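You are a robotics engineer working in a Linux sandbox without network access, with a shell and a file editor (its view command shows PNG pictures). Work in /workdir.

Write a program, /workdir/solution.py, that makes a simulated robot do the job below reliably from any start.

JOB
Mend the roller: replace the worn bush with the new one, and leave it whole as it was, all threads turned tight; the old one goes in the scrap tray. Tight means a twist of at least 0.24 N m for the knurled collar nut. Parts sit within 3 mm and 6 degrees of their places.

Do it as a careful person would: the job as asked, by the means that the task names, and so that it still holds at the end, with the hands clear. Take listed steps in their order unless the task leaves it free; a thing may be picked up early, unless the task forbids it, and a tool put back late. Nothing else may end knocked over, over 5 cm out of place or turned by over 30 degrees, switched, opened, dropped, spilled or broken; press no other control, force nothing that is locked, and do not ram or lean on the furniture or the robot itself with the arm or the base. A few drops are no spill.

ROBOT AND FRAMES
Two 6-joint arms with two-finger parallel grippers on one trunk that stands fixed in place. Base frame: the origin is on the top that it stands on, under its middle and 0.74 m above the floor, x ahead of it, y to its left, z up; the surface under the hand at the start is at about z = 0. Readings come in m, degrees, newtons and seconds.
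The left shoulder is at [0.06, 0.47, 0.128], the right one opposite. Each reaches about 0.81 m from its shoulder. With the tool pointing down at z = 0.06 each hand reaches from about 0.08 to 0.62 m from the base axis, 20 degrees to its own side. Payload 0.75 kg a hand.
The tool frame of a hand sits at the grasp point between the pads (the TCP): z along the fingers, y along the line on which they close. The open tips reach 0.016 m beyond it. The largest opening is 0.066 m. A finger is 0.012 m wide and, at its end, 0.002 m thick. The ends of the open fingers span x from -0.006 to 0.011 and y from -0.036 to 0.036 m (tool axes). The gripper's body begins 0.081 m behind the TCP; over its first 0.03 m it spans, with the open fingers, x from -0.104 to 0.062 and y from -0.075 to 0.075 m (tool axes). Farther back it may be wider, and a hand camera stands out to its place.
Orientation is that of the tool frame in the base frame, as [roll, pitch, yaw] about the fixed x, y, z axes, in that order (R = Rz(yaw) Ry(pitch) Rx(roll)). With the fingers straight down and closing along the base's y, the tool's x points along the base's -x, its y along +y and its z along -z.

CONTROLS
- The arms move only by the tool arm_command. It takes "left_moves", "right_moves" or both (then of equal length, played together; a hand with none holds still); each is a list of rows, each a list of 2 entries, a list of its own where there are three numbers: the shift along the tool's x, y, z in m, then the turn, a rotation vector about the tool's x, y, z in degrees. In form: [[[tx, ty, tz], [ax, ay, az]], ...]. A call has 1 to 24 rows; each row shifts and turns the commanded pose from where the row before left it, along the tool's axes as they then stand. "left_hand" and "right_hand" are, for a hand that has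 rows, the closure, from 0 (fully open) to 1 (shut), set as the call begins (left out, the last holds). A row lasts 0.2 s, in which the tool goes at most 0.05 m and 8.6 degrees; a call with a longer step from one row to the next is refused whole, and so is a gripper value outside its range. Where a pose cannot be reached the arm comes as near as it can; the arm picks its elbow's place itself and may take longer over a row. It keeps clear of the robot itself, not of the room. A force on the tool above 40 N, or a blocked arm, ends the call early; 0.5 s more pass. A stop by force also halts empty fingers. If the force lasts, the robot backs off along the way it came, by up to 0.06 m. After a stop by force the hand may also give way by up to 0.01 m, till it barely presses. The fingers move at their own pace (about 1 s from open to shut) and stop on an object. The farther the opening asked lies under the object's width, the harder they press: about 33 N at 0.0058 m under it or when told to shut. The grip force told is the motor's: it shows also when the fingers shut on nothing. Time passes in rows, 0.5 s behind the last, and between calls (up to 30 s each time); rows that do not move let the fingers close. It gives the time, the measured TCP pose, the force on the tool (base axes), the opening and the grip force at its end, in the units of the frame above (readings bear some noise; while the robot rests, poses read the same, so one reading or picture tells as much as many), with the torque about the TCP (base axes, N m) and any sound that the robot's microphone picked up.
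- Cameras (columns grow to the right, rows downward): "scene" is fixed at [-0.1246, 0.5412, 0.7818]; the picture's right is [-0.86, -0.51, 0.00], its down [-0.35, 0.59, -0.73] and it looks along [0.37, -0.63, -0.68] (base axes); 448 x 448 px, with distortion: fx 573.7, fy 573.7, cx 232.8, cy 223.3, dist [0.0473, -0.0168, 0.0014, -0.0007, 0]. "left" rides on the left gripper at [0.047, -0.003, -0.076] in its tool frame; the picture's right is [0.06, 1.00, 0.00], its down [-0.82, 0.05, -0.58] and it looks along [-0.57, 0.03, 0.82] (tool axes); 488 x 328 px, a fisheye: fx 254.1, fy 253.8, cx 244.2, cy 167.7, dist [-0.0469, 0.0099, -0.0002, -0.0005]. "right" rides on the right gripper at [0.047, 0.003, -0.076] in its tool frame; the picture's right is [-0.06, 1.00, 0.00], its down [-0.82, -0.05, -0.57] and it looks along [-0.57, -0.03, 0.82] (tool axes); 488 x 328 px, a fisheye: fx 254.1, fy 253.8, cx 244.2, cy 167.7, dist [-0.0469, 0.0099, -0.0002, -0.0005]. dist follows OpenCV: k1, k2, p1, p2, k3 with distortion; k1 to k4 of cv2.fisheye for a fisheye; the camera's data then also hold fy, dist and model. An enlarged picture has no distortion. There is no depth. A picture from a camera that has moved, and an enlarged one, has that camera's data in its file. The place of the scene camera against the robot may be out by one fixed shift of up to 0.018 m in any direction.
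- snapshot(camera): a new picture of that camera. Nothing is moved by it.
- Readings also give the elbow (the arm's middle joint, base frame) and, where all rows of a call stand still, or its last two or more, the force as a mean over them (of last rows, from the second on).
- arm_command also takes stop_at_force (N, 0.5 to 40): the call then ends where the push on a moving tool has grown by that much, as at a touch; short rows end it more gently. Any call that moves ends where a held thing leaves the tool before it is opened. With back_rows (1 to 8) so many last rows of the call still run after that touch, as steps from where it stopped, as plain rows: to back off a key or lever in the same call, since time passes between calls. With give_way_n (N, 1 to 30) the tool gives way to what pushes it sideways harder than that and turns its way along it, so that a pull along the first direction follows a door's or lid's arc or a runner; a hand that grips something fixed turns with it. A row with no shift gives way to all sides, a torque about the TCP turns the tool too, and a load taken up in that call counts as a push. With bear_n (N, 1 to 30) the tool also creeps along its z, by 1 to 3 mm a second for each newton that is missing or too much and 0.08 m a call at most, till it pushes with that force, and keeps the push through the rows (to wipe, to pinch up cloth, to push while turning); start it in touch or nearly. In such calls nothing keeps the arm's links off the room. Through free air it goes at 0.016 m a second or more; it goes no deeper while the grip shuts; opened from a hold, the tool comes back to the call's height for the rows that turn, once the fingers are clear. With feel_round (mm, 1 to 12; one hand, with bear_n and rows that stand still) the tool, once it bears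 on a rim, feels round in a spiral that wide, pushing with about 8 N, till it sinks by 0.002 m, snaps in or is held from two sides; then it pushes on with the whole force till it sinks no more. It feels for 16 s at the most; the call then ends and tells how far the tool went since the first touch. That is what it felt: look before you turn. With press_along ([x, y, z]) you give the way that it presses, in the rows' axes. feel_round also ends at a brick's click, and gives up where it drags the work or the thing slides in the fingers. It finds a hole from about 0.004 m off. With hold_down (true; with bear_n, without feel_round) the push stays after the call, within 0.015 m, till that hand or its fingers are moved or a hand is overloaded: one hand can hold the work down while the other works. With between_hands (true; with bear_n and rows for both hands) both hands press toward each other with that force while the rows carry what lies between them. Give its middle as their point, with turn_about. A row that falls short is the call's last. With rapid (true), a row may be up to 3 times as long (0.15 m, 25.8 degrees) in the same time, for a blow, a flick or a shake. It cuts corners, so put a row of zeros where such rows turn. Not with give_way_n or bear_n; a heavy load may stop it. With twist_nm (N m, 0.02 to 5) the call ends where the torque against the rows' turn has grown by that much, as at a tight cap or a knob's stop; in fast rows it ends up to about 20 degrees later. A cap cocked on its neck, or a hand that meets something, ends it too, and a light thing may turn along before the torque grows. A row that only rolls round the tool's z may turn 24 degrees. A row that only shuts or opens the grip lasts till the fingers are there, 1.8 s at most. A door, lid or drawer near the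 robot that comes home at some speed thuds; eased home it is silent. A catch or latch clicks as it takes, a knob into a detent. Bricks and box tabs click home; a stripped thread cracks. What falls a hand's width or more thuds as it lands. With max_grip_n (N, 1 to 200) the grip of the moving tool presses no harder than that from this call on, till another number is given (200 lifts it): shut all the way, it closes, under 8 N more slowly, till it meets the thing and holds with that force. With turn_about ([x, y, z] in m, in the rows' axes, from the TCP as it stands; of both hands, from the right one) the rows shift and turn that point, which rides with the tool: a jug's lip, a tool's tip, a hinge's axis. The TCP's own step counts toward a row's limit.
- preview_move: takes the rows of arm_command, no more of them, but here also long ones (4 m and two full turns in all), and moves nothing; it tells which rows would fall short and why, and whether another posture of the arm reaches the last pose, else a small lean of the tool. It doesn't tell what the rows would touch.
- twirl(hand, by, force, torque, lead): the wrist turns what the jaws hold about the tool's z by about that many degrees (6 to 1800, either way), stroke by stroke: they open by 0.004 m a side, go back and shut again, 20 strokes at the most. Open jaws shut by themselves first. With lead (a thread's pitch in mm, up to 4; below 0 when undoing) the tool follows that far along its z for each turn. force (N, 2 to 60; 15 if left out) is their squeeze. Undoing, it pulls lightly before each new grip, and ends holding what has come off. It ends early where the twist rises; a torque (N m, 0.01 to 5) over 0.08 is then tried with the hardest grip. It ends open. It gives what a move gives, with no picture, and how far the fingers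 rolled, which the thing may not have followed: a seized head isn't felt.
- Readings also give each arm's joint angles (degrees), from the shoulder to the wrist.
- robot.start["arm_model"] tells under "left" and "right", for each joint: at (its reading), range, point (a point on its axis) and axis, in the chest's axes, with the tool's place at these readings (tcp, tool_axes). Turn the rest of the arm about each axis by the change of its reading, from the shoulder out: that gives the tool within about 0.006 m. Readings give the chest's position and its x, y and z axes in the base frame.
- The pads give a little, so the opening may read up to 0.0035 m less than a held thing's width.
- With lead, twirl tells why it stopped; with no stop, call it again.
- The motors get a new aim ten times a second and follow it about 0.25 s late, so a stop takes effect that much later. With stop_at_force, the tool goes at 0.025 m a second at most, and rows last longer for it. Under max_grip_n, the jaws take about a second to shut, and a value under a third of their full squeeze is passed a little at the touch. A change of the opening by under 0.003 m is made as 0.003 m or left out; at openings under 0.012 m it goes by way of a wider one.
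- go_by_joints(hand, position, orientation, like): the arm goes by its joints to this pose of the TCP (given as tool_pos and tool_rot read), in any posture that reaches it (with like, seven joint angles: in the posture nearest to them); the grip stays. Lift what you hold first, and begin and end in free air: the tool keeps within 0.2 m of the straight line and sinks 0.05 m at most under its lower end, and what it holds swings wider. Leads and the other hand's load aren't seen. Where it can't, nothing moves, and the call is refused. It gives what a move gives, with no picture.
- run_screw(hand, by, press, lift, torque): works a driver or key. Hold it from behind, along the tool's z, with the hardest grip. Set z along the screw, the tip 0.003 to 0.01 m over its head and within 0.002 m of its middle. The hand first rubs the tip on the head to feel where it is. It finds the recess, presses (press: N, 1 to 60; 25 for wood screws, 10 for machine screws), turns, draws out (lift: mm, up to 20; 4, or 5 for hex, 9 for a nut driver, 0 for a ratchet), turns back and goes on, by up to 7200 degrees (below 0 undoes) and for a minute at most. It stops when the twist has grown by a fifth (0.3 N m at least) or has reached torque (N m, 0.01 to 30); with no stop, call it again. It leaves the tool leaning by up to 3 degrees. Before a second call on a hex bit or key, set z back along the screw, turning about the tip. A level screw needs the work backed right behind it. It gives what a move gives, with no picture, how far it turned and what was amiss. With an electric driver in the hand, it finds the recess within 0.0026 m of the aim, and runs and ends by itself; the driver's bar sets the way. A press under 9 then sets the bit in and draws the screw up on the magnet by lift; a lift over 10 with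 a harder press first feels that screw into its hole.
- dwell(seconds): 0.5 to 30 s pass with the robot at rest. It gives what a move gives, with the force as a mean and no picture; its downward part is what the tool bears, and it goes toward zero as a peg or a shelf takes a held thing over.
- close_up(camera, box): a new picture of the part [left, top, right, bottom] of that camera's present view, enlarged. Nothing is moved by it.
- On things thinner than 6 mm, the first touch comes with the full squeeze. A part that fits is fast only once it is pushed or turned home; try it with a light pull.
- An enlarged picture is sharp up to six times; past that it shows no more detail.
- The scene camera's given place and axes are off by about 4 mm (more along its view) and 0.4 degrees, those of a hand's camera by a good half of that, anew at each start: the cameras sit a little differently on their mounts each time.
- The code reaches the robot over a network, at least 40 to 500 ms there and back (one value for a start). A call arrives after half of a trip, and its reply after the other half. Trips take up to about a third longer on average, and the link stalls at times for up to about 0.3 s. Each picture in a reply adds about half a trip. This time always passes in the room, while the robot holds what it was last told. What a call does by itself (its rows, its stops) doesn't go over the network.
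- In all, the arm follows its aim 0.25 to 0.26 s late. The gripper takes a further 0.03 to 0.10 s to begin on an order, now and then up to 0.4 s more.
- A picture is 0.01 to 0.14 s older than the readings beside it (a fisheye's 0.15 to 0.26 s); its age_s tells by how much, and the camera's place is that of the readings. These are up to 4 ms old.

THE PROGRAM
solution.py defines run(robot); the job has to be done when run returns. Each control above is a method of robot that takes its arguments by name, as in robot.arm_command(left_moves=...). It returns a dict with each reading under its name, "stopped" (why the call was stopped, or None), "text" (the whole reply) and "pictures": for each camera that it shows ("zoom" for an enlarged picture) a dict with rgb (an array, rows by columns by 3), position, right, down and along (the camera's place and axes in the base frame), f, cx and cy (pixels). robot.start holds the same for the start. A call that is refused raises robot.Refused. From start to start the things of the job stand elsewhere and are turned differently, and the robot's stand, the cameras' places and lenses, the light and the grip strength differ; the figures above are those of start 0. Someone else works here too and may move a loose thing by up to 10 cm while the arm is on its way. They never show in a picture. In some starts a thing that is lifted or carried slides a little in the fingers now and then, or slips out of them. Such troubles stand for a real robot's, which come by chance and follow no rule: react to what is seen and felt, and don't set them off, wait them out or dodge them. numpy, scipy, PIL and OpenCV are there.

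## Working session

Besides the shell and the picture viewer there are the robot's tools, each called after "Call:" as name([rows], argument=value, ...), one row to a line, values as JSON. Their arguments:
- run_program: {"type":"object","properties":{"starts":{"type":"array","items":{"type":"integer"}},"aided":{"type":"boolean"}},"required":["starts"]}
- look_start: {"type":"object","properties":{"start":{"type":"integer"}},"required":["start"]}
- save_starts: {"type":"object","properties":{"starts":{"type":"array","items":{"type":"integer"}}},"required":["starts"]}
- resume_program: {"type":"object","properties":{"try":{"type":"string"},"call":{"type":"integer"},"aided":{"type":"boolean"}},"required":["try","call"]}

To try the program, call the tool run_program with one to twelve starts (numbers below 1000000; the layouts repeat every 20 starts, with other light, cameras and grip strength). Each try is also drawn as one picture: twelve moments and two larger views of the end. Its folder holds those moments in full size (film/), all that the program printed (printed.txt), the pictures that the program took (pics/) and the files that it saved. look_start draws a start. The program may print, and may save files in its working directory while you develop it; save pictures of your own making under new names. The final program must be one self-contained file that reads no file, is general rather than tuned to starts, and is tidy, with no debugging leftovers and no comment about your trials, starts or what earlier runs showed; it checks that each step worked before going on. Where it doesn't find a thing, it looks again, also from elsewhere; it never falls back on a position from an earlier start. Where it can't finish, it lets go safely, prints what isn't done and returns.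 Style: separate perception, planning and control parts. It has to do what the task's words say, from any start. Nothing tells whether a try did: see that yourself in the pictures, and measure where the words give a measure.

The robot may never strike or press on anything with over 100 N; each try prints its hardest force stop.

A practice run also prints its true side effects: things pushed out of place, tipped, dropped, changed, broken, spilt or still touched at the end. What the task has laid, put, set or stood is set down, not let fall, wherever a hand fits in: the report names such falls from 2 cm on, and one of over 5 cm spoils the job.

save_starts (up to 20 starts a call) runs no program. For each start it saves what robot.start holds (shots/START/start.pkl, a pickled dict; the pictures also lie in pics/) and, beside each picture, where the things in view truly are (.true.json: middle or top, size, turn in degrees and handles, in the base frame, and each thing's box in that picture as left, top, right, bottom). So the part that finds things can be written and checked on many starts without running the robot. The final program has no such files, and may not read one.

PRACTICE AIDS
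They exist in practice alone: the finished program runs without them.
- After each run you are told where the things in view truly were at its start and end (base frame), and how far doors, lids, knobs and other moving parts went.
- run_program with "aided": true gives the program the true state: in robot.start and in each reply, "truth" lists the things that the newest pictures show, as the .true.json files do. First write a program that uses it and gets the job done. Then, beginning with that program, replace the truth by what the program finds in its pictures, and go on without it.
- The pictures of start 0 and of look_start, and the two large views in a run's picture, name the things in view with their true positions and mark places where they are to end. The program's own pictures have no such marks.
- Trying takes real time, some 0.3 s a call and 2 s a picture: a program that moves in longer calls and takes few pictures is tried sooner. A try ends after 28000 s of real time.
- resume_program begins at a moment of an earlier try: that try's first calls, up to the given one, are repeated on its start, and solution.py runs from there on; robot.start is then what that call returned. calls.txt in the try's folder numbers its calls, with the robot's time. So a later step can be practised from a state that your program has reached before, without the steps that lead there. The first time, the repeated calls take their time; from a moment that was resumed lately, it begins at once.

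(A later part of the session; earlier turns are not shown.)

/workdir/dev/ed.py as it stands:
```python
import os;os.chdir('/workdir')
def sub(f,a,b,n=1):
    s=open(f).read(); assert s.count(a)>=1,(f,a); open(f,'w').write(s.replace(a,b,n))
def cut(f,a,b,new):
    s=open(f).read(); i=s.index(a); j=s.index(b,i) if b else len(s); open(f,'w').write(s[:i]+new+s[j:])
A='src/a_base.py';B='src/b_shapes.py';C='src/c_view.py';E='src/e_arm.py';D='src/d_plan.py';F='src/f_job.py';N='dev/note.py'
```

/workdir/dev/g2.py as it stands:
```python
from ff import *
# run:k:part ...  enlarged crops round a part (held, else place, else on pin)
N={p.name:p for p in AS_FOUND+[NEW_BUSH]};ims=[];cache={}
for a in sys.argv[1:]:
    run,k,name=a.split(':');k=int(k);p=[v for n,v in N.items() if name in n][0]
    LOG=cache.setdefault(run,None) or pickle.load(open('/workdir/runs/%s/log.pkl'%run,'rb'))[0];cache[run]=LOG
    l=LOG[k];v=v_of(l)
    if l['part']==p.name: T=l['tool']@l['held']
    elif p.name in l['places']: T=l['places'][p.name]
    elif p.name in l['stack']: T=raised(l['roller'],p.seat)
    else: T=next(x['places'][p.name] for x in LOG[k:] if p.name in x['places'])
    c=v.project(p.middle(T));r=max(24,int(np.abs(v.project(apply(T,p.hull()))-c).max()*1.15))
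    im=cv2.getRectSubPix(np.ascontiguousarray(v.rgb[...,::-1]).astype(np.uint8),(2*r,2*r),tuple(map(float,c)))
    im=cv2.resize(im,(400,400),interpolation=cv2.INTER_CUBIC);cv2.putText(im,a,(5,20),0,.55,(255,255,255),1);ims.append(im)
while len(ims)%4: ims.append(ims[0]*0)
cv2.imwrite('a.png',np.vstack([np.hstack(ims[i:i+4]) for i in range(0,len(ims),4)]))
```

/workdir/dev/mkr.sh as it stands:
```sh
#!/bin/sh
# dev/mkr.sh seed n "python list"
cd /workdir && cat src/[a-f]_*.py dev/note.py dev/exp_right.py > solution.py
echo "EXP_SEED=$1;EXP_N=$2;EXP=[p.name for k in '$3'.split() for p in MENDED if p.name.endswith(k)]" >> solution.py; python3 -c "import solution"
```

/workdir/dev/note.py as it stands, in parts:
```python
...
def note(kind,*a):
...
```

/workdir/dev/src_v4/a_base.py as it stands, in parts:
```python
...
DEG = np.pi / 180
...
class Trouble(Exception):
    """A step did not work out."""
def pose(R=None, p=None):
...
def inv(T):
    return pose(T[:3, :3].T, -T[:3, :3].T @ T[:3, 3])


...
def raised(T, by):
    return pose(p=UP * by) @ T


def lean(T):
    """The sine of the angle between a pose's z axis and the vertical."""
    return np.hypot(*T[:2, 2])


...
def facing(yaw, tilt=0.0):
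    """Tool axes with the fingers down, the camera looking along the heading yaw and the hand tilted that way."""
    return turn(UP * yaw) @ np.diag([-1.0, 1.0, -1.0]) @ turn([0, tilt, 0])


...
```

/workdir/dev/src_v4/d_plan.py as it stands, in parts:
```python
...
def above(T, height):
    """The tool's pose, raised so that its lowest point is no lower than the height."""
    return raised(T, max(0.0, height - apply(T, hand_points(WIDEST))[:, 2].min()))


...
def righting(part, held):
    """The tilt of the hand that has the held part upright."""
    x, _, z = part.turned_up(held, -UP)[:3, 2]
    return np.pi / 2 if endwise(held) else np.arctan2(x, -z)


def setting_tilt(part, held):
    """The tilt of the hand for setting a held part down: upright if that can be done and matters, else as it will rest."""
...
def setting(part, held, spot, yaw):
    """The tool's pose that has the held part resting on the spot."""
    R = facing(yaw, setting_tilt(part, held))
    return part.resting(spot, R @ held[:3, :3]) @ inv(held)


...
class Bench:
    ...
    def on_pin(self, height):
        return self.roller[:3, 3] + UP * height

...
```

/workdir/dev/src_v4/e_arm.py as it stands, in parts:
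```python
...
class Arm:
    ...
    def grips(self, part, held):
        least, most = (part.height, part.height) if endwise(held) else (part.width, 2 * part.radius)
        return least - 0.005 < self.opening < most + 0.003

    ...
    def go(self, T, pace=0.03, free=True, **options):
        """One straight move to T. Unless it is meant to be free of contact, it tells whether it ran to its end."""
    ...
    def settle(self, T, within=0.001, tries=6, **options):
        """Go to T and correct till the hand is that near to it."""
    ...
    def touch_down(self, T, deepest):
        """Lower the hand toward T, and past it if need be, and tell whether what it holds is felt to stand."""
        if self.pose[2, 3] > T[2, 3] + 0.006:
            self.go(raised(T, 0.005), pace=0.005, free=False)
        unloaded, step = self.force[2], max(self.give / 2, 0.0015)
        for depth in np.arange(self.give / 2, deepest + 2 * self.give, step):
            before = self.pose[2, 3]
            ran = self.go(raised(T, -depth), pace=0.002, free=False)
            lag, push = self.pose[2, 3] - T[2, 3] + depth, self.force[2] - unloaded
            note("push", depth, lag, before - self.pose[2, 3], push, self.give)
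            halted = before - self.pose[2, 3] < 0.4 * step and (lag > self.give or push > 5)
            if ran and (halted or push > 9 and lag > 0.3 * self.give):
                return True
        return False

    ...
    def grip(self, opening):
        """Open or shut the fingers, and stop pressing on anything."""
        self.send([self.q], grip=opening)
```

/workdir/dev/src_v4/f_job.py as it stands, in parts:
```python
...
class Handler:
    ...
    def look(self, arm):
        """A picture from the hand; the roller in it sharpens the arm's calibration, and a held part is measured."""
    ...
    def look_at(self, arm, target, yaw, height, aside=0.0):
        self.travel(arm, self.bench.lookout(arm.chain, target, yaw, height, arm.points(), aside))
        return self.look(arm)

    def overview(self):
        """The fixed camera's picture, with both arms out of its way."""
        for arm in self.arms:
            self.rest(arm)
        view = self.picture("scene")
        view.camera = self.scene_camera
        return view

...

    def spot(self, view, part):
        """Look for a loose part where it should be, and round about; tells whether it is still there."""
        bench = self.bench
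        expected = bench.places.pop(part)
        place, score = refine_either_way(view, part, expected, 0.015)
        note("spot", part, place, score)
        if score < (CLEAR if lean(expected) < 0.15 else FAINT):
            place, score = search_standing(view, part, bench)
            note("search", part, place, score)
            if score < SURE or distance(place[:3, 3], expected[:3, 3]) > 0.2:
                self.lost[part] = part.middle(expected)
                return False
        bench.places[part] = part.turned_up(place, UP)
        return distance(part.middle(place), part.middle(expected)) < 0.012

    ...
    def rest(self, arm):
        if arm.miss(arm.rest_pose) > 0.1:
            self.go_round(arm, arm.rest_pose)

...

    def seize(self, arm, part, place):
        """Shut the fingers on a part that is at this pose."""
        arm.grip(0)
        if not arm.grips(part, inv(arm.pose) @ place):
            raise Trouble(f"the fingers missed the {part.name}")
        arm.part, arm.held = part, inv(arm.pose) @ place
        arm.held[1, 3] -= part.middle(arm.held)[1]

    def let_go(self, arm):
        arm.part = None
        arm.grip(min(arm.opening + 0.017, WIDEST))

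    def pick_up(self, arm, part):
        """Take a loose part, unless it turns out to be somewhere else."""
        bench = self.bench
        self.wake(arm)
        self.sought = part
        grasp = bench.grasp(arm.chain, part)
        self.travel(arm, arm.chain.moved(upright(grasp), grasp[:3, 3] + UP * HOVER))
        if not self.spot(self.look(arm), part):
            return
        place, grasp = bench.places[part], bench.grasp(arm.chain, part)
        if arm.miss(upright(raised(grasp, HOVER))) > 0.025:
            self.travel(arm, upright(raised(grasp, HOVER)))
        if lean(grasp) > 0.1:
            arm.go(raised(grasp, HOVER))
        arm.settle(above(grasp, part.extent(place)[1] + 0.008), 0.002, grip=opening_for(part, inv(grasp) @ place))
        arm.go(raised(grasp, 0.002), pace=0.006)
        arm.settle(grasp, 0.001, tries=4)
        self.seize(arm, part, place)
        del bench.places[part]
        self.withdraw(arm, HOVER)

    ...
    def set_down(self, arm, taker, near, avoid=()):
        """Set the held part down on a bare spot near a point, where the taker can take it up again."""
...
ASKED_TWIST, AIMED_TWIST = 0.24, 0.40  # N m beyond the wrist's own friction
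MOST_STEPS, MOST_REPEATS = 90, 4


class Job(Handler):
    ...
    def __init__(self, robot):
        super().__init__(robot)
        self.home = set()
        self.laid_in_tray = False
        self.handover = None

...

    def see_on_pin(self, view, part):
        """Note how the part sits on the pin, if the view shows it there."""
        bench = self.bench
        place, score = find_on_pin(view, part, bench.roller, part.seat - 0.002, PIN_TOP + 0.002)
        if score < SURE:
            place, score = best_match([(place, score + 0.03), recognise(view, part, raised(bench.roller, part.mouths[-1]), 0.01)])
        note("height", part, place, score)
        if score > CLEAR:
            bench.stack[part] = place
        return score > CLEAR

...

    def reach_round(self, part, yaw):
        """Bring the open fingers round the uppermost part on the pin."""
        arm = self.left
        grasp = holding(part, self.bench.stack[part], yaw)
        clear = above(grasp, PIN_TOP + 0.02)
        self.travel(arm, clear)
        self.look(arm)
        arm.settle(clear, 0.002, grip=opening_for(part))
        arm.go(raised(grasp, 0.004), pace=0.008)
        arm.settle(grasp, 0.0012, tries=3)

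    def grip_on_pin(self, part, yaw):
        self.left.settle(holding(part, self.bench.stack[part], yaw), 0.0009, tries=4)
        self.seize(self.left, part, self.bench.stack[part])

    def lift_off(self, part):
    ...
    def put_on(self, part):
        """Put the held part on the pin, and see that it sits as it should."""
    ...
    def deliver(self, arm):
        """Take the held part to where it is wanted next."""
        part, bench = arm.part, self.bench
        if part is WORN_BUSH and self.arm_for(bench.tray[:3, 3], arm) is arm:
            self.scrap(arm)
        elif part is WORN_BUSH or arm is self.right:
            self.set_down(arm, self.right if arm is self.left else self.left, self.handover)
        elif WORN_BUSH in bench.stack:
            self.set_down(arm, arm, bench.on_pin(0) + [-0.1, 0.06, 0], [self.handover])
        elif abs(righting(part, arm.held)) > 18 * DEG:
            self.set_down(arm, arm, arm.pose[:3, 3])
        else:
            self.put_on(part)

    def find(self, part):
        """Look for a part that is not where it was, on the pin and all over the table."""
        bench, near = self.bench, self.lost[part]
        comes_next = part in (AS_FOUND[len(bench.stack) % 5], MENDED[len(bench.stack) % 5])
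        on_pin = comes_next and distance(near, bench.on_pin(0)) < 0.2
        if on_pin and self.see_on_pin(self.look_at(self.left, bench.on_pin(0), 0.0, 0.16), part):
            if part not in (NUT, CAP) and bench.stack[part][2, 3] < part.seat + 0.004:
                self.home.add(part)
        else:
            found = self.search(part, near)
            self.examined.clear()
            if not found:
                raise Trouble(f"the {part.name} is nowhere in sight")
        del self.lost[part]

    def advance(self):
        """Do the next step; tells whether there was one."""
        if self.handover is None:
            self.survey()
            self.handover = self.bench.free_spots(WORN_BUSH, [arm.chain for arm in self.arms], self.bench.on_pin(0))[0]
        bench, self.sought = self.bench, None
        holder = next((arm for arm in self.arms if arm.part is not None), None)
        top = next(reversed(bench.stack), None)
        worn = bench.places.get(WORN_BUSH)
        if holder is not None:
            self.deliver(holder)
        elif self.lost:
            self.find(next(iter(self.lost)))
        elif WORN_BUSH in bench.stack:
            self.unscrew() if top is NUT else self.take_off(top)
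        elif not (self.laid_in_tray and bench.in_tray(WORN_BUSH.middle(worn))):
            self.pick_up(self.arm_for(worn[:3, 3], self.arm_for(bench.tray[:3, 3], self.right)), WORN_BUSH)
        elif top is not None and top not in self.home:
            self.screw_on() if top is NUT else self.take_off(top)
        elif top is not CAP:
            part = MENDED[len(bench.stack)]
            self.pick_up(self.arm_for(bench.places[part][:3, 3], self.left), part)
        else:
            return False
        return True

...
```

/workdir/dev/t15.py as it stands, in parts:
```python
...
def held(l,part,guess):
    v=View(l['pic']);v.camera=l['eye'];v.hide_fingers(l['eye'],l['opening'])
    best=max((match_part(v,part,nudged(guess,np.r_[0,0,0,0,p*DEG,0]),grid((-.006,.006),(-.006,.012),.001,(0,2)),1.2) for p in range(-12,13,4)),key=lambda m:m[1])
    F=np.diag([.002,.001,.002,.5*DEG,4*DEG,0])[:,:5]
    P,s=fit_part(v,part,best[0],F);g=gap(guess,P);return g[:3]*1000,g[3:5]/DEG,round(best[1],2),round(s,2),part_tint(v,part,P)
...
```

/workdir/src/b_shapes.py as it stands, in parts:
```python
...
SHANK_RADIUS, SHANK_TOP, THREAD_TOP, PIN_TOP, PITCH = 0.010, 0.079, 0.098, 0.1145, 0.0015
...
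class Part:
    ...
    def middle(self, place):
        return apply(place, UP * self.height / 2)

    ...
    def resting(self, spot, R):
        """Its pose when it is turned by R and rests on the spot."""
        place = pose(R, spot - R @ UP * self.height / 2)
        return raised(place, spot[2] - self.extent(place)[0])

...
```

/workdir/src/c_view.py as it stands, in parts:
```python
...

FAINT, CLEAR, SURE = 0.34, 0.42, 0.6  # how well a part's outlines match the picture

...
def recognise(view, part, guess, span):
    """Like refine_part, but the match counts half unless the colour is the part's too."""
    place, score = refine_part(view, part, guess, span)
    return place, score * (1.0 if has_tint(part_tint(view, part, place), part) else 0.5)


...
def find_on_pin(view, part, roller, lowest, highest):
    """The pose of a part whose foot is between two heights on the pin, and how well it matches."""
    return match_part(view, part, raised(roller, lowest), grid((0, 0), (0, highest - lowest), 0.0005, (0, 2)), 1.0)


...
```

```bash
cd /workdir; python3 - <<'E'
exec(open('/workdir/dev/ed.py').read())
sub(C,"FAINT, CLEAR, SURE = 0.34, 0.42, 0.6  #","FAINT, CLEAR, GOOD, SURE = 0.34, 0.42, 0.52, 0.6  #")
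sub(D,'''    """The tool's pose that has the held part resting on the spot."""
    R = facing(yaw, setting_tilt(part, held))
    return part.resting(spot, R @ held[:3, :3]) @ inv(held)
''','''    """The tool's pose that has the held part resting on the spot, or as low as the fingers let it get."""
    R = facing(yaw, setting_tilt(part, held))
    return above(part.resting(spot, R @ held[:3, :3]) @ inv(held), spot[2])
''')
sub(E,'''        if self.pose[2, 3] > T[2, 3] + 0.006:
            self.go(raised(T, 0.005), pace=0.005, free=False)
''','''        if self.pose[2, 3] > T[2, 3] + 0.006 and not self.go(raised(T, 0.005), pace=0.005, free=False):
            return False
''')
sub(E,'''            ran = self.go(raised(T, -depth), pace=0.002, free=False)
            lag, push''','''            if not self.go(raised(T, -depth), pace=0.002, free=False):
                break
            lag, push''')
sub(E,"if ran and (halted or push > 9 and lag > 0.3 * self.give):","if halted or push > 9 and lag > 0.3 * self.give:")
sub(F,'''    def spot(self, view, part):
        """Look for a loose part where it should be, and round about; tells whether it is still there."""
''','''    def spot(self, view, part, least):
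        """Look for a loose part where it should be, and round about; tells whether it is still there."""
''')
sub(F,"        if score < (CLEAR if lean(expected) < 0.15 else FAINT):\n","        if score < least:\n")
sub(F,"        if not self.spot(self.look(arm), part):\n","        if not self.spot(self.look(arm), part, CLEAR if lean(bench.places[part]) < 0.15 else FAINT):\n")
sub(F,"        self.spot(self.look(arm), part)\n","        self.spot(self.look(arm), part, GOOD)\n")
cut(F,"    def see_on_pin(","    def reach_round(",'''    def see_on_pin(self, view, part, least):
        """Note how the part sits on the pin, or is caught askew on it, if the view shows it there."""
        bench = self.bench
        place, score = find_on_pin(view, part, bench.roller, part.seat - 0.002, PIN_TOP + 0.002)
        if score < SURE:
            askew, match = recognise(view, part, raised(bench.roller, part.mouths[-1]), 0.01)
            place, score = (askew, match) if match > max(score, GOOD) + 0.03 else (place, score)
        note("height", part, place, score)
        if score > least:
            bench.stack[part] = place
        return score > least

    def give_up_for_lost(self, part):
        self.bench.stack.pop(part, None)
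        self.lost[part] = self.bench.on_pin(0)
        raise Trouble(f"the {part.name} is not where it should be on the pin")

    def look_on_pin(self, part):
        """The height of a part's foot on the pin."""
        if not self.see_on_pin(self.look(self.left), part, CLEAR):
            self.give_up_for_lost(part)
        return self.bench.stack[part][2, 3]

''')
sub(F,'''        self.seize(self.left, part, self.bench.stack[part])
''','''        if not self.seize(self.left, part, self.bench.stack[part]):
            self.give_up_for_lost(part)
''')
cut(F,"    def seize(","    def let_go(",'''    def seize(self, arm, part, place):
        """Shut the fingers on a part that is at this pose; tells whether they hold it."""
        arm.grip(0)
        if arm.grips(part, inv(arm.pose) @ place):
            arm.part, arm.held = part, inv(arm.pose) @ place
            arm.held[1, 3] -= part.middle(arm.held)[1]
        return arm.part is not None

''')
sub(F,'''        self.seize(arm, part, place)
        del bench''','''        if not self.seize(arm, part, place):
            raise Trouble(f"the fingers missed the {part.name}")
        del bench''')
sub(F,"self.see_on_pin(self.look_at(self.left, bench.on_pin(0), 0.0, 0.16), part):","self.see_on_pin(self.look_at(self.left, bench.on_pin(0), 0.0, 0.16), part, (CLEAR + GOOD) / 2):")
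# regrip
sub(F,"        self.laid_in_tray = False\n","        self.laid_in_tray = self.needs_new_grip = False\n")
sub(F,'''        elif abs(righting(part, arm.held)) > 18 * DEG:
            self.set_down(arm, arm, arm.pose[:3, 3])
        else:
            self.put_on(part)
''','''        elif self.needs_new_grip or abs(righting(part, arm.held)) > MOST_SWUNG:
            self.set_down(arm, arm, arm.pose[:3, 3])
            self.needs_new_grip &= arm.part is not None
        else:
            self.put_on(part)
''')
sub(F,'''        self.look(arm)
        arm.settle(at(PIN_TOP + 0.008), 0.0015)
''','''        self.look(arm)
        if abs(righting(part, arm.held)) > MOST_SWUNG:
            raise Trouble(f"the {part.name} has swung round in the fingers")
        arm.settle(at(PIN_TOP + 0.008), 0.0015)
''')
sub(F,"MOST_STEPS, MOST_REPEATS = 90, 4\n","MOST_SWUNG = 18 * DEG  # how far from upright a part may be in the fingers to go on the pin\nMOST_STEPS, MOST_REPEATS = 90, 4\n")
sub(F,'''                self.rest(arm)

    def undone''','''                self.rest(arm)
        self.needs_new_grip = self.left.part is not None

    def undone''')
E
grep -n "MOST_SWING" src/*.py; sed -n '/def recover/,/def undone/p' src/f_job.py
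```

```text
src/e_arm.py:7:MOST_ROLL, MOST_SWING = 157 * DEG, 165 * DEG
src/e_arm.py:69:            return abs(self.roll(T)) <= MOST_ROLL and abs(self.bearing(T[:3, 3])) <= MOST_SWING
    def recover(self, trouble):
        """Strike a dropped part off the books, and get the hands clear."""
        bench = self.bench
        if isinstance(trouble, Slip):
            note("slip", self, trouble)
            bench.stack.pop(trouble.part, None)
            self.lost[trouble.part] = trouble.near
        elif bench is not None and self.sought in bench.places:
            self.lost[self.sought] = self.sought.middle(bench.places.pop(self.sought))
            self.laid_in_tray |= self.sought is WORN_BUSH and bool(bench.in_tray(self.lost[WORN_BUSH]))
        for arm in self.arms:
            if arm.part is None or arm.part in bench.stack:
                self.let_go(arm)
            self.withdraw(arm, max(0.16 - arm.pose[2, 3], 0))
            if arm.part is None and not isinstance(trouble, Slip):
                self.rest(arm)
        self.needs_new_grip = self.left.part is not None

    def undone(self):
```

```bash
cd /workdir; python3 - <<'E'
exec(open('/workdir/dev/ed.py').read())
sub(F,"            self.needs_new_grip &= arm.part is not None\n","")
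sub(F,'''        top = next(reversed(bench.stack), None)
''','''        self.needs_new_grip &= holder is not None
        top = next(reversed(bench.stack), None)
''')
E
sed -i 's/MOST_SWUNG/MOST_ASKEW/g' src/f_job.py
cat > dev/mkf.sh <<'E'
#!/bin/sh
# final build
cd /workdir && cat src/[a-f]_*.py | grep -v '^ *note(' > solution.py && python3 -c "import solution" && ! grep -n "note(" solution.py
E
chmod +x dev/mkf.sh; dev/mkr.sh 0 2 "cap nut collar"
```

```text
(no output)
```

Call:
run_program(starts=[105,108,112], aided=true)

```text
start 105: the program ran to its end; ended at 3053 s after 800 calls; force stops 0; side effects: none; picture: runs/032_start105/film.png
truly, at the start (base frame, m): new bush middle [0.141, 0.07, 0.022], turned 142.0 degrees; steel sleeve middle [0.29, 0.15, 0.058], turned -90.0 degrees; thrust collar middle [0.29, 0.15, 0.084], turned -90.0 degrees; knurled collar nut middle [0.29, 0.15, 0.097], turned -90.0 degrees; grease nipple cap middle [0.29, 0.15, 0.113], turned -90.0 degrees; scrap tray top [0.31, -0.2, 0.004], turned -93.0 degrees; scrap tray middle [0.31, -0.2, 0.018], turned -93.0 degrees; roller leaflet middle [0.526, 0.053, 0.133], turned -90.0 degrees
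truly, at the end (base frame, m): new bush middle [0.141, 0.07, 0.022], turned 142.0 degrees; steel sleeve middle [0.29, 0.15, 0.058], turned -90.0 degrees; thrust collar middle [0.061, 0.241, 0.005], turned -105.0 degrees; knurled collar nut middle [0.089, 0.141, 0.008], turned -174.0 degrees; grease nipple cap middle [0.141, 0.213, 0.008], turned 152.0 degrees; worn bush middle [0.29, 0.15, 0.056], turned -90.0 degrees; scrap tray top [0.31, -0.2, 0.004], turned -93.0 degrees; scrap tray middle [0.31, -0.2, 0.018], turned -93.0 degrees
EXP upright grease nipple cap after 0 set-downs, truth [([0.291, 0.15, 0.134], 0)]
EXP drop grease nipple cap tilt 62 at [120. 180.   0.] truth [([0.109, 0.184, 0.009], 90)]
EXP upright grease nipple cap after 4 set-downs, truth [([0.042, 0.183, 0.064], 0)]
EXP drop grease nipple cap tilt 61 at [230.  10.   0.] truth [([0.253, 0.015, 0.008], 180)]
EXP upright grease nipple cap after 2 set-downs, truth [([0.281, -0.018, 0.064], 0)]
EXP upright collar nut after 0 set-downs, truth [([0.288, 0.152, 0.132], 1)]
Trouble: the collar nut slipped from the left hand.
SLIP collar nut near [311.7 222.2 168.7] truth [([0.378, 0.376, 0.008], 180)]
Trouble: the collar nut is nowhere in sight.
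Trouble: the collar nut is nowhere in sight.
EXP upright collar nut after 2 set-downs, truth [([0.388, 0.433, 0.062], 0)]
EXP drop collar nut tilt 73 at [310.  10.   0.] truth [([0.332, 0.023, 0.008], 0)]
EXP upright collar nut after 0 set-downs, truth [([0.331, 0.026, 0.06], 0)]
EXP upright thrust collar after 0 set-downs, truth [([0.291, 0.151, 0.131], 0)]
EXP drop thrust collar tilt 75 at [ 40. 250.   0.] truth [([0.066, 0.231, 0.005], 0)]
EXP upright thrust collar after 0 set-downs, truth [([0.069, 0.232, 0.06], 0)]
EXP drop thrust collar tilt 75 at [150. -30.   0.] truth [([0.218, -0.047, 0.005], 0)]
EXP upright thrust collar after 0 set-downs, truth [([0.218, -0.049, 0.063], 1)]
FAILED Done()
cpu 1344 pics 195

start 108: the program ran to its end; ended at 1365 s after 536 calls; force stops 0; side effects: none; picture: runs/032_start108/film.png
truly, at the start (base frame, m): new bush middle [0.285, 0.043, 0.022], turned -103.0 degrees; steel sleeve middle [0.29, 0.15, 0.058], turned -90.0 degrees; thrust collar middle [0.29, 0.15, 0.084], turned -90.0 degrees; knurled collar nut middle [0.29, 0.15, 0.097], turned -90.0 degrees; grease nipple cap middle [0.29, 0.15, 0.113], turned -90.0 degrees; scrap tray top [0.31, -0.2, 0.004], turned -93.0 degrees; roller leaflet middle [0.525, 0.242, 0.133], turned -92.0 degrees; scrap tray middle [0.31, -0.2, 0.018], turned -93.0 degrees
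truly, at the end (base frame, m): new bush middle [0.285, 0.043, 0.022], turned -103.0 degrees; steel sleeve middle [0.29, 0.15, 0.058], turned -90.0 degrees; thrust collar middle [0.061, 0.239, 0.005], turned -114.0 degrees; knurled collar nut middle [0.14, 0.119, 0.008], turned 135.0 degrees; grease nipple cap middle [0.139, 0.207, 0.009], turned 124.0 degrees; worn bush middle [0.29, 0.15, 0.056], turned -90.0 degrees; scrap tray top [0.31, -0.2, 0.004], turned -93.0 degrees; scrap tray middle [0.31, -0.2, 0.018], turned -93.0 degrees
EXP upright grease nipple cap after 0 set-downs, truth [([0.291, 0.149, 0.134], 0)]
EXP drop grease nipple cap tilt 61 at [120. 240.   0.] truth [([0.057, 0.209, 0.009], 87)]
EXP upright grease nipple cap after 1 set-downs, truth [([0.061, 0.209, 0.061], 0)]
EXP drop grease nipple cap tilt 56 at [130. 200.   0.] truth [([0.054, 0.162, 0.009], 90)]
EXP upright grease nipple cap after 3 set-downs, truth [([0.07, 0.147, 0.064], 93)]
EXP upright collar nut after 0 set-downs, truth [([0.29, 0.152, 0.134], 0)]
EXP drop collar nut tilt 88 at [130. 120.   0.] truth [([0.134, 0.101, 0.008], 180)]
EXP upright collar nut after 2 set-downs, truth [([0.099, 0.087, 0.061], 0)]
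EXP drop collar nut tilt 77 at [320. 420.   0.] truth [([0.313, 0.418, 0.008], 180)]
EXP upright collar nut after 2 set-downs, truth [([0.309, 0.447, 0.062], 0)]
EXP upright thrust collar after 0 set-downs, truth [([0.29, 0.151, 0.131], 0)]
EXP drop thrust collar tilt 81 at [200.  20.   0.] truth [([0.232, 0.021, 0.005], 0)]
EXP upright thrust collar after 0 set-downs, truth [([0.231, 0.022, 0.058], 0)]
EXP drop thrust collar tilt 83 at [320. 420.   0.] truth [([0.293, 0.376, 0.005], 180)]
EXP upright thrust collar after 0 set-downs, truth [([0.293, 0.377, 0.059], 180)]
FAILED Done()
cpu 314 pics 103

start 112: the program ran to its end; ended at 1462 s after 531 calls; force stops 2, the hardest at 44 N; side effects: none; picture: runs/032_start112/film.png
truly, at the start (base frame, m): new bush middle [0.337, 0.008, 0.022], turned -159.0 degrees; steel sleeve middle [0.24, 0.1, 0.058], turned -90.0 degrees; thrust collar middle [0.24, 0.1, 0.084], turned -90.0 degrees; knurled collar nut middle [0.24, 0.1, 0.097], turned -90.0 degrees; grease nipple cap middle [0.24, 0.1, 0.113], turned -90.0 degrees; scrap tray top [0.286, -0.137, 0.004], turned 15.0 degrees; scrap tray middle [0.286, -0.137, 0.018], turned 15.0 degrees; roller leaflet middle [0.522, 0.224, 0.133], turned -90.0 degrees
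truly, at the end (base frame, m): new bush middle [0.337, 0.008, 0.022], turned -159.0 degrees; steel sleeve middle [0.24, 0.1, 0.058], turned -90.0 degrees; thrust collar middle [0.006, 0.189, 0.005], turned 130.0 degrees; knurled collar nut middle [0.088, 0.248, 0.008], turned -45.0 degrees; grease nipple cap middle [0.086, 0.157, 0.008], turned 105.0 degrees; worn bush middle [0.24, 0.1, 0.056], turned -90.0 degrees; scrap tray top [0.286, -0.137, 0.004], turned 15.0 degrees; scrap tray middle [0.286, -0.137, 0.018], turned 15.0 degrees
EXP upright grease nipple cap after 0 set-downs, truth [([0.24, 0.1, 0.136], 0)]
EXP drop grease nipple cap tilt 67 at [ 70. 170.   0.] truth [([0.117, 0.203, 0.009], 90)]
Trouble: the left arm was stopped on its way.
Trouble: the left arm was stopped on its way.
EXP upright grease nipple cap after 2 set-downs, truth [([0.049, 0.232, 0.063], 0)]
EXP drop grease nipple cap tilt 64 at [ 70. 170.   0.] truth [([0.09, 0.3, 0.008], 180)]
EXP upright grease nipple cap after 2 set-downs, truth [([0.05, 0.259, 0.063], 0)]
EXP upright collar nut after 0 set-downs, truth [([0.239, 0.101, 0.133], 1)]
EXP drop collar nut tilt 72 at [230. 350.   0.] truth [([0.233, 0.35, 0.018], 90)]
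EXP upright collar nut after 2 set-downs, truth [([0.266, 0.379, 0.062], 0)]
EXP drop collar nut tilt 91 at [ 60. 260.   0.] truth [([0.103, 0.245, 0.008], 0)]
EXP upright collar nut after 0 set-downs, truth [([0.103, 0.245, 0.063], 0)]
EXP upright thrust collar after 0 set-downs, truth [([0.24, 0.1, 0.131], 0)]
EXP drop thrust collar tilt 71 at [160. -40.   0.] truth [([0.114, -0.044, 0.005], 0)]
EXP upright thrust collar after 0 set-downs, truth [([0.117, -0.043, 0.057], 15)]
EXP drop thrust collar tilt 86 at [-20. 140.   0.] truth [([-0.014, 0.132, 0.021], 90)]
EXP upright thrust collar after 1 set-downs, truth [([-0.043, 0.138, 0.058], 0)]
FAILED Done()
cpu 303 pics 98
```

```bash
cd /workdir; grep -v "^  push" runs/032_start108/notes.txt | sed -n '/EXP drop grease nipple cap tilt 56/,/EXP upright collar/p' | cut -c1-150 | sed 's/ t [0-9.]* fix.*\] [0-9.]* [0-9]* at/ at/' | head -70
```

```text
EXP drop grease nipple cap tilt 56 at [130. 200.   0.] truth [([0.054, 0.162, 0.009], 90)]
find grease nipple cap call 81
  look 16 left at [ -1.    2.9 159.9] 0
  height grease nipple cap [300.7 170.5 111. ] 0.15
  look 17 left at [-169.2   28.4  173.5] 0
  look 18 left at [-170.6   29.   170. ] 150
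  guess grease nipple cap [ 65. 180.   8.] 1.22
  look 19 left at [-247.4   67.5  110.2] 11
  look 20 left at [-294.6    9.3  104.5] -89
  examined grease nipple cap [ 66. 181.   7.] tilt 90 dir -92 0.65 truth [([0.054, 0.162, 0.009], 90, 84.0)]
pick_up left grease nipple cap call 93
  look 21 left at [-235.4    0.9   72.2] -92
  spot grease nipple cap (array([ 65.3, 190.3,   6.9]), array([-0., -1.,  0.])) 0.57
set_down left left [ 63.9 174.8  70.4] call 103
  held grease nipple cap [13.7  0.2 21.4] [-54.4  -0.1] 0.79 0.0152
  look 22 left at [-239.2   87.6  131.9] 0
  bare [ 60. 170.   0.] seen 1.00 other 0.00
  held grease nipple cap [13.7  0.2 21.4] [-54.4  -0.1] 0.79 0.0152
  look 23 left at [-228.5   -2.4   51.9] 0
  touch -9.5
  look 24 left at [-227.3   -2.8   69.8] 0
  spot grease nipple cap (array([ 54.2, 168.1,   9. ]), array([1., 0., 0.])) 0.58
pick_up left grease nipple cap call 121
  look 25 left at [-227.3   -2.7   69.8] 0
  spot grease nipple cap (array([ 54.4, 169.4,   8.9]), array([1., 0., 0.])) 0.59
set_down left left [ 74.4 170.9  71.7] call 129
  held grease nipple cap [12.   0.  16.5] [-49.6  -0.1] 0.78 0.0154
  look 26 left at [-235.7   87.8  128.6] 2
  bare [ 70. 170.   0.] seen 1.00 other 0.00
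  held grease nipple cap [13.3  0.2 13.4] [-53.7  -0.1] 0.79 0.0154
  look 27 left at [-237.5   -1.    45.5] 2
  touch 1.4
  look 28 left at [-226.     0.2   72.9] 2
  spot grease nipple cap (array([ 61.3, 169.8,   9. ]), array([1., 0., 0.])) 0.57
pick_up left grease nipple cap call 143
  look 29 left at [-224.9   -0.4   73.3] -179
  spot grease nipple cap (array([ 64.2, 170.3,   9. ]), array([1., 0., 0.])) 0.52
set_down left left [ 81.3 171.7  73. ] call 153
  held grease nipple cap [-3.4  0.  19.2] [40.6 -0.1] 0.29 0.0152
  look 30 left at [-146.6   49.8  131.3] -56
  bare [ 80. 170.   0.] seen 1.00 other 0.00
  held grease nipple cap [-3.4  0.  19.2] [40.6 -0.1] 0.36 0.0152
  look 31 left at [-214.1  -10.1   43.8] -56
  touch 1.6
  look 32 left at [-216.5   -8.    72.9] -57
  spot grease nipple cap [ 79.  171.5   0. ] 0.57
pick_up left grease nipple cap call 166
  look 33 left at [-217.5   -0.1   74.2] 0
  spot grease nipple cap [ 79.3 170.1   0. ] 0.54
EXP upright grease nipple cap after 3 set-downs, truth [([0.07, 0.147, 0.064], 93)]
set_down left left [200.7 230.5   0. ] call 176
  held grease nipple cap [ 2.5 -0.  16. ] [ 9.6 -0.2] 0.45 0.0207
  look 34 left at [-150.6  -29.6  129.7] 0
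  bare [150. 230.   0.] seen 1.00 other 0.00
  held grease nipple cap [ 2.1 -0.  17. ] [ 9.5 -0.2] 0.46 0.0207
  look 35 left at [-147.4   59.7   42.9] 0
  touch 2.9
  look 36 left at [-145.6   57.3   71.7] 0
  spot grease nipple cap [148.6 226.7   0. ] 0.59
unscrew call 187
  look 37 left at [ -1.9   1.1 151.2] 154
  look 38 left at [ -0.5  -0.9 110.6] 154
  height collar nut [300.7 170.5  88.5] 0.65
  look 39 left at [ -3.   -1.3 110.3] 154
  height collar nut [300.7 170.5  90. ] 0.64
  look 40 left at [ -1.8  -0.2 111.7] 154
  height collar nut [300.7 170.5  90.5] 0.62
  look 41 left at [ -1.8   0.4 112.9] 154
  height collar nut [300.7 170.5  92. ] 0.65
  look 42 left at [ -1.5   0.  114.4] 154
```

```bash
cd /workdir; grep -v "^  push" runs/032_start112/notes.txt | sed -n '/EXP drop grease nipple cap tilt 67/,/EXP upright/p' | cut -c1-220 | sed 's/ t [0-9.]* fix.*\] [0-9.]* [0-9]* at/ at/' | head -60;  grep -v "^  push\|^  look" runs/032_start105/notes.txt | sed -n '/^SLIP/,/EXP upright/p' | grep -v "guess" | sed 's/truth.*//' | cut -c1-120 | awk 'NR<14 || /\[3[6-9][0-9].* 3[6-9][0-9]/ || /TROUBLE/'
```

```text
EXP drop grease nipple cap tilt 67 at [ 70. 170.   0.] truth [([0.117, 0.203, 0.009], 90)]
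find grease nipple cap call 39
  look 7 left at [ -0.4  -0.7 159. ] 0
  height grease nipple cap [244.5 100.3 110.5] 0.11
  look 8 left at [-174.5   70.3  172. ] 0
  guess grease nipple cap [120. 205.   8.] 0.98
  look 9 left at [-149.   160.8  108.3] 23
  look 10 left at [-182.1   91.6  106.4] -77
  examined grease nipple cap [122. 203.   7.] tilt 90 dir 48 0.66 truth [([0.117, 0.203, 0.009], 90, -40.0)]
pick_up left grease nipple cap call 48
  look 11 left at [-120.8   98.2   70.6] -42
  spot grease nipple cap (array([116.5, 197.5,   7.2]), array([0.7, 0.8, 0. ])) 0.67
  ! 57 arm_command ['stopped in row 5 (left hand): the force on the tool passed its limit at 40 N (the readings are from after the stop); the commanded pose is now the measured one']
TROUBLE the left arm was stopped on its way
recover  call 57
find grease nipple cap call 64
  look 12 left at [  0.8   0.4 154.4] 0
  height grease nipple cap [244.5 100.3 109.5] 0.13
  look 13 left at [-123.7  103.7  172.7] 0
  guess grease nipple cap [120. 205.   8.] 1.25
  look 14 left at [-148.8  159.6  108.2] 23
  look 15 left at [-181.9   90.6  105.7] -77
  examined grease nipple cap [122. 203.   6.] tilt 90 dir 47 0.69 truth [([0.117, 0.203, 0.009], 90, -40.0)]
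pick_up left grease nipple cap call 72
  look 16 left at [-120.6   99.6   70.6] -43
  spot grease nipple cap (array([116.8, 197.5,   6.2]), array([0.7, 0.7, 0. ])) 0.62
  ! 80 arm_command ['stopped in row 4 (left hand): the force on the tool passed its limit at 44 N (the readings are from after the stop); the commanded pose is now the measured one']
TROUBLE the left arm was stopped on its way
recover  call 80
find grease nipple cap call 87
  look 17 left at [  0.9   0.2 152.9] 0
  height grease nipple cap [244.5 100.3 108.5] 0.14
  look 18 left at [-123.3  104.7  173.8] 0
  guess grease nipple cap [120. 205.   8.] 1.25
  look 19 left at [-148.1  158.9  108.9] 23
  look 20 left at [-182.7   92.3  105. ] -77
  examined grease nipple cap [123. 203.   5.] tilt 90 dir 49 0.67 truth [([0.117, 0.203, 0.009], 90, -40.0)]
pick_up left grease nipple cap call 95
  look 21 left at [-120.3  100.2   68.3] -41
  spot grease nipple cap (array([117.2, 197.2,   5.2]), array([0.6, 0.8, 0. ])) 0.62
set_down left left [126.1 200.7  67.8] call 105
  held grease nipple cap [ 4.3 -8.  10.7] [ 0.6 57.3] 0.23 0.0154
  look 22 left at [-291.3  139.3  124.9] -96
  bare [ 40. 230.   0.] seen 1.00 other 0.00
  held grease nipple cap [ 4.3 -8.  10.7] [ 0.6 57.3] 0.25 0.0154
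  look 23 left at [-205.9  125.5   44.8] -95
  touch -3.8
  look 24 left at [-204.7  124.    74.2] -95
  spot grease nipple cap (array([ 32.7, 232.3,   9. ]), array([ 1. , -0.1,  0. ])) 0.67
pick_up left grease nipple cap call 119
  look 25 left at [-196.7  130.2   75. ] 174
  spot grease nipple cap (array([ 33.2, 232. ,   8.9]), array([ 1. , -0.1,  0. ])) 0.73
set_down left left [ 48.6 230.2  76.2] call 128
  held grease nipple cap [-2.1  0.5 18. ] [40.6 -0.1] 0.61 0.0168
  look 26 left at [-134.5   64.1  130.1] 42
  bare [ 50. 230.   0.] seen 1.00 other 0.00
  held grease nipple cap [-2.2  0.6 25.2] [31.1 -0.2] 0.83 0.0168
  look 27 left at [-186.6  136.3   40.8] 43
  touch -3.3
  look 28 left at [-185.8  137.9   74. ] 42
SLIP collar nut near [311.7 222.2 168.7] 
find collar nut call 340
  height collar nut [289.9 157.4 105. ] 0.18
  examined collar nut [ 71. 604.   4.] tilt 180 dir -5 -0.1 
  examined collar nut [378. 383.  10.] tilt 180 dir 9 0.63 
pick_up left collar nut call 364
  spot collar nut (array([378.4, 383.6,  17.3]), array([ 0.,  0., -1.])) 0.73
set_down left left [383.1 388.4  73.5] call 375
  held collar nut [3.1 0.2 5.2] [-35.7   0.1] 0.79 0.0348
  bare [380. 430.   0.] seen 1.00 other 0.00
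  held collar nut [3.1 0.2 5.4] [-35.8   0.1] 0.84 0.0348
  touch -1.1
  spot collar nut (array([372.7, 434.6,  17.1]), array([0.9, 0.4, 0. ])) 0.47
TROUBLE the collar nut is nowhere in sight
TROUBLE the collar nut is nowhere in sight
```

```bash
cd /workdir; grep -v "^  push" runs/032_start105/notes.txt | sed -n '/spot collar nut (array(\[372.7/,/EXP upright/p' | sed 's/ t [0-9.]* fix.*\] [0-9.]* [0-9]* at/ at/' | cut -c1-150 | awk 'NR<26'; echo ...;  grep -v "^  push" runs/032_start105/notes.txt | sed -n '/spot collar nut (array(\[372.7/,/EXP upright/p' | sed 's/ t [0-9.]* fix.*\] [0-9.]* [0-9]* at/ at/' | cut -c1-150 | tail -26; cd dev; python3 g2.py 032_start108:21:cap 032_start108:24:cap 032_start108:28:cap 032_start108:29:cap 032_start108:30:cap 032_start108:31:cap 032_start108:32:cap 032_start108:33:cap
```

```text
  spot collar nut (array([372.7, 434.6,  17.1]), array([0.9, 0.4, 0. ])) 0.47
  search collar nut [370.4 331.2  12. ] 0.24
find collar nut call 389
  look 67 left at [ 91.2 271.7 168.4] 0
  guess collar nut [380. 445.   8.] 0.77
  look 68 left at [ 30.7 283.1 110.4] 95
  look 69 left at [ 83.7 229.4 107.3] -4
  examined collar nut [380.  438.   17.1] tilt 90 dir 24 0.31 truth [([0.38, 0.43, 0.018], 90, 114.0)]
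  look 70 left at [ 91.4 272.  169.1] 110
  guess collar nut [380. 445.   8.] 0.82
  look 71 left at [ 92.7 272.5 171.3] -110
  guess collar nut [380. 435.   8.] 0.89
  guess collar nut [ -40. -185.    8.] 0.95
  look 72 right at [ -14.1 -229.7  291.2] 47
  look 73 right at [-118.  -147.3  243.3] -60
  look 74 right at [ -13.  -172.6  217.9] 0
  look 75 right at [-126.8 -122.1  190.5] 90
  look 76 right at [-299.6 -394.2  108.1] -151
  look 77 right at [-273.5 -323.2  107.3] 109
  examined collar nut [ -13. -178.    6.] tilt 180 dir -2 -0.16 truth [([0.38, 0.43, 0.018], 90, 114.0)]
  guess collar nut [-75. 130.   8.] 1.02
  look 78 left at [-354.6   28.8  109.3] -12
  look 79 left at [-421.1   -4.5  106.9] -111
  examined collar nut [-104.   155.    17.1] tilt 90 dir 176 0.13 truth [([0.38, 0.43, 0.018], 90, 114.0)]
  guess collar nut [-85.  90.   8.] 0.97
...
  look 164 right at [ 261.7 -451.5  113.7] 16
  examined collar nut [ 665. -310.    6.] tilt 180 dir -11 -0.04 truth [([0.38, 0.43, 0.018], 90, 114.0)]
TROUBLE the collar nut is nowhere in sight
recover  call 639
find collar nut call 644
  look 165 left at [ 90.3 273.6 169.4] 0
  guess collar nut [380. 440.   8.] 0.78
  look 166 left at [ 31.6 274.6 108.1] 95
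  look 167 left at [ 94.9 342.5 107.3] -6
  examined collar nut [380.  438.   17.1] tilt 90 dir 24 0.37 truth [([0.38, 0.43, 0.018], 90, 114.0)]
pick_up left collar nut call 650
  look 168 left at [103.6 286.8  75.8] 24
  spot collar nut (array([372.8, 434.4,  17.3]), array([0.9, 0.4, 0. ])) 0.43
set_down left left [390.5 442.   71.9] call 661
  held collar nut [15.3 -0.  15.5] [-44.1  -0.1] 0.66 0.0343
  look 169 left at [ 12.3 268.3 130.1] 100
  bare [390. 440.   0.] seen 1.00 other 0.05
  held collar nut [15.2  0.  15.7] [-44.   -0.1] 0.66 0.0343
  look 170 left at [ 98.9 281.2  45.4] 100
  touch 0.2
  look 171 left at [100.7 281.5  80.7] 100
  spot collar nut [390.6 441.4   0.1] 0.79
pick_up left collar nut call 675
  look 172 left at [100.7 284.3  75.5] 0
  spot collar nut [390.6 441.5  -0.2] 0.7
EXP upright collar nut after 2 set-downs, truth [([0.388, 0.433, 0.062], 0)]
```

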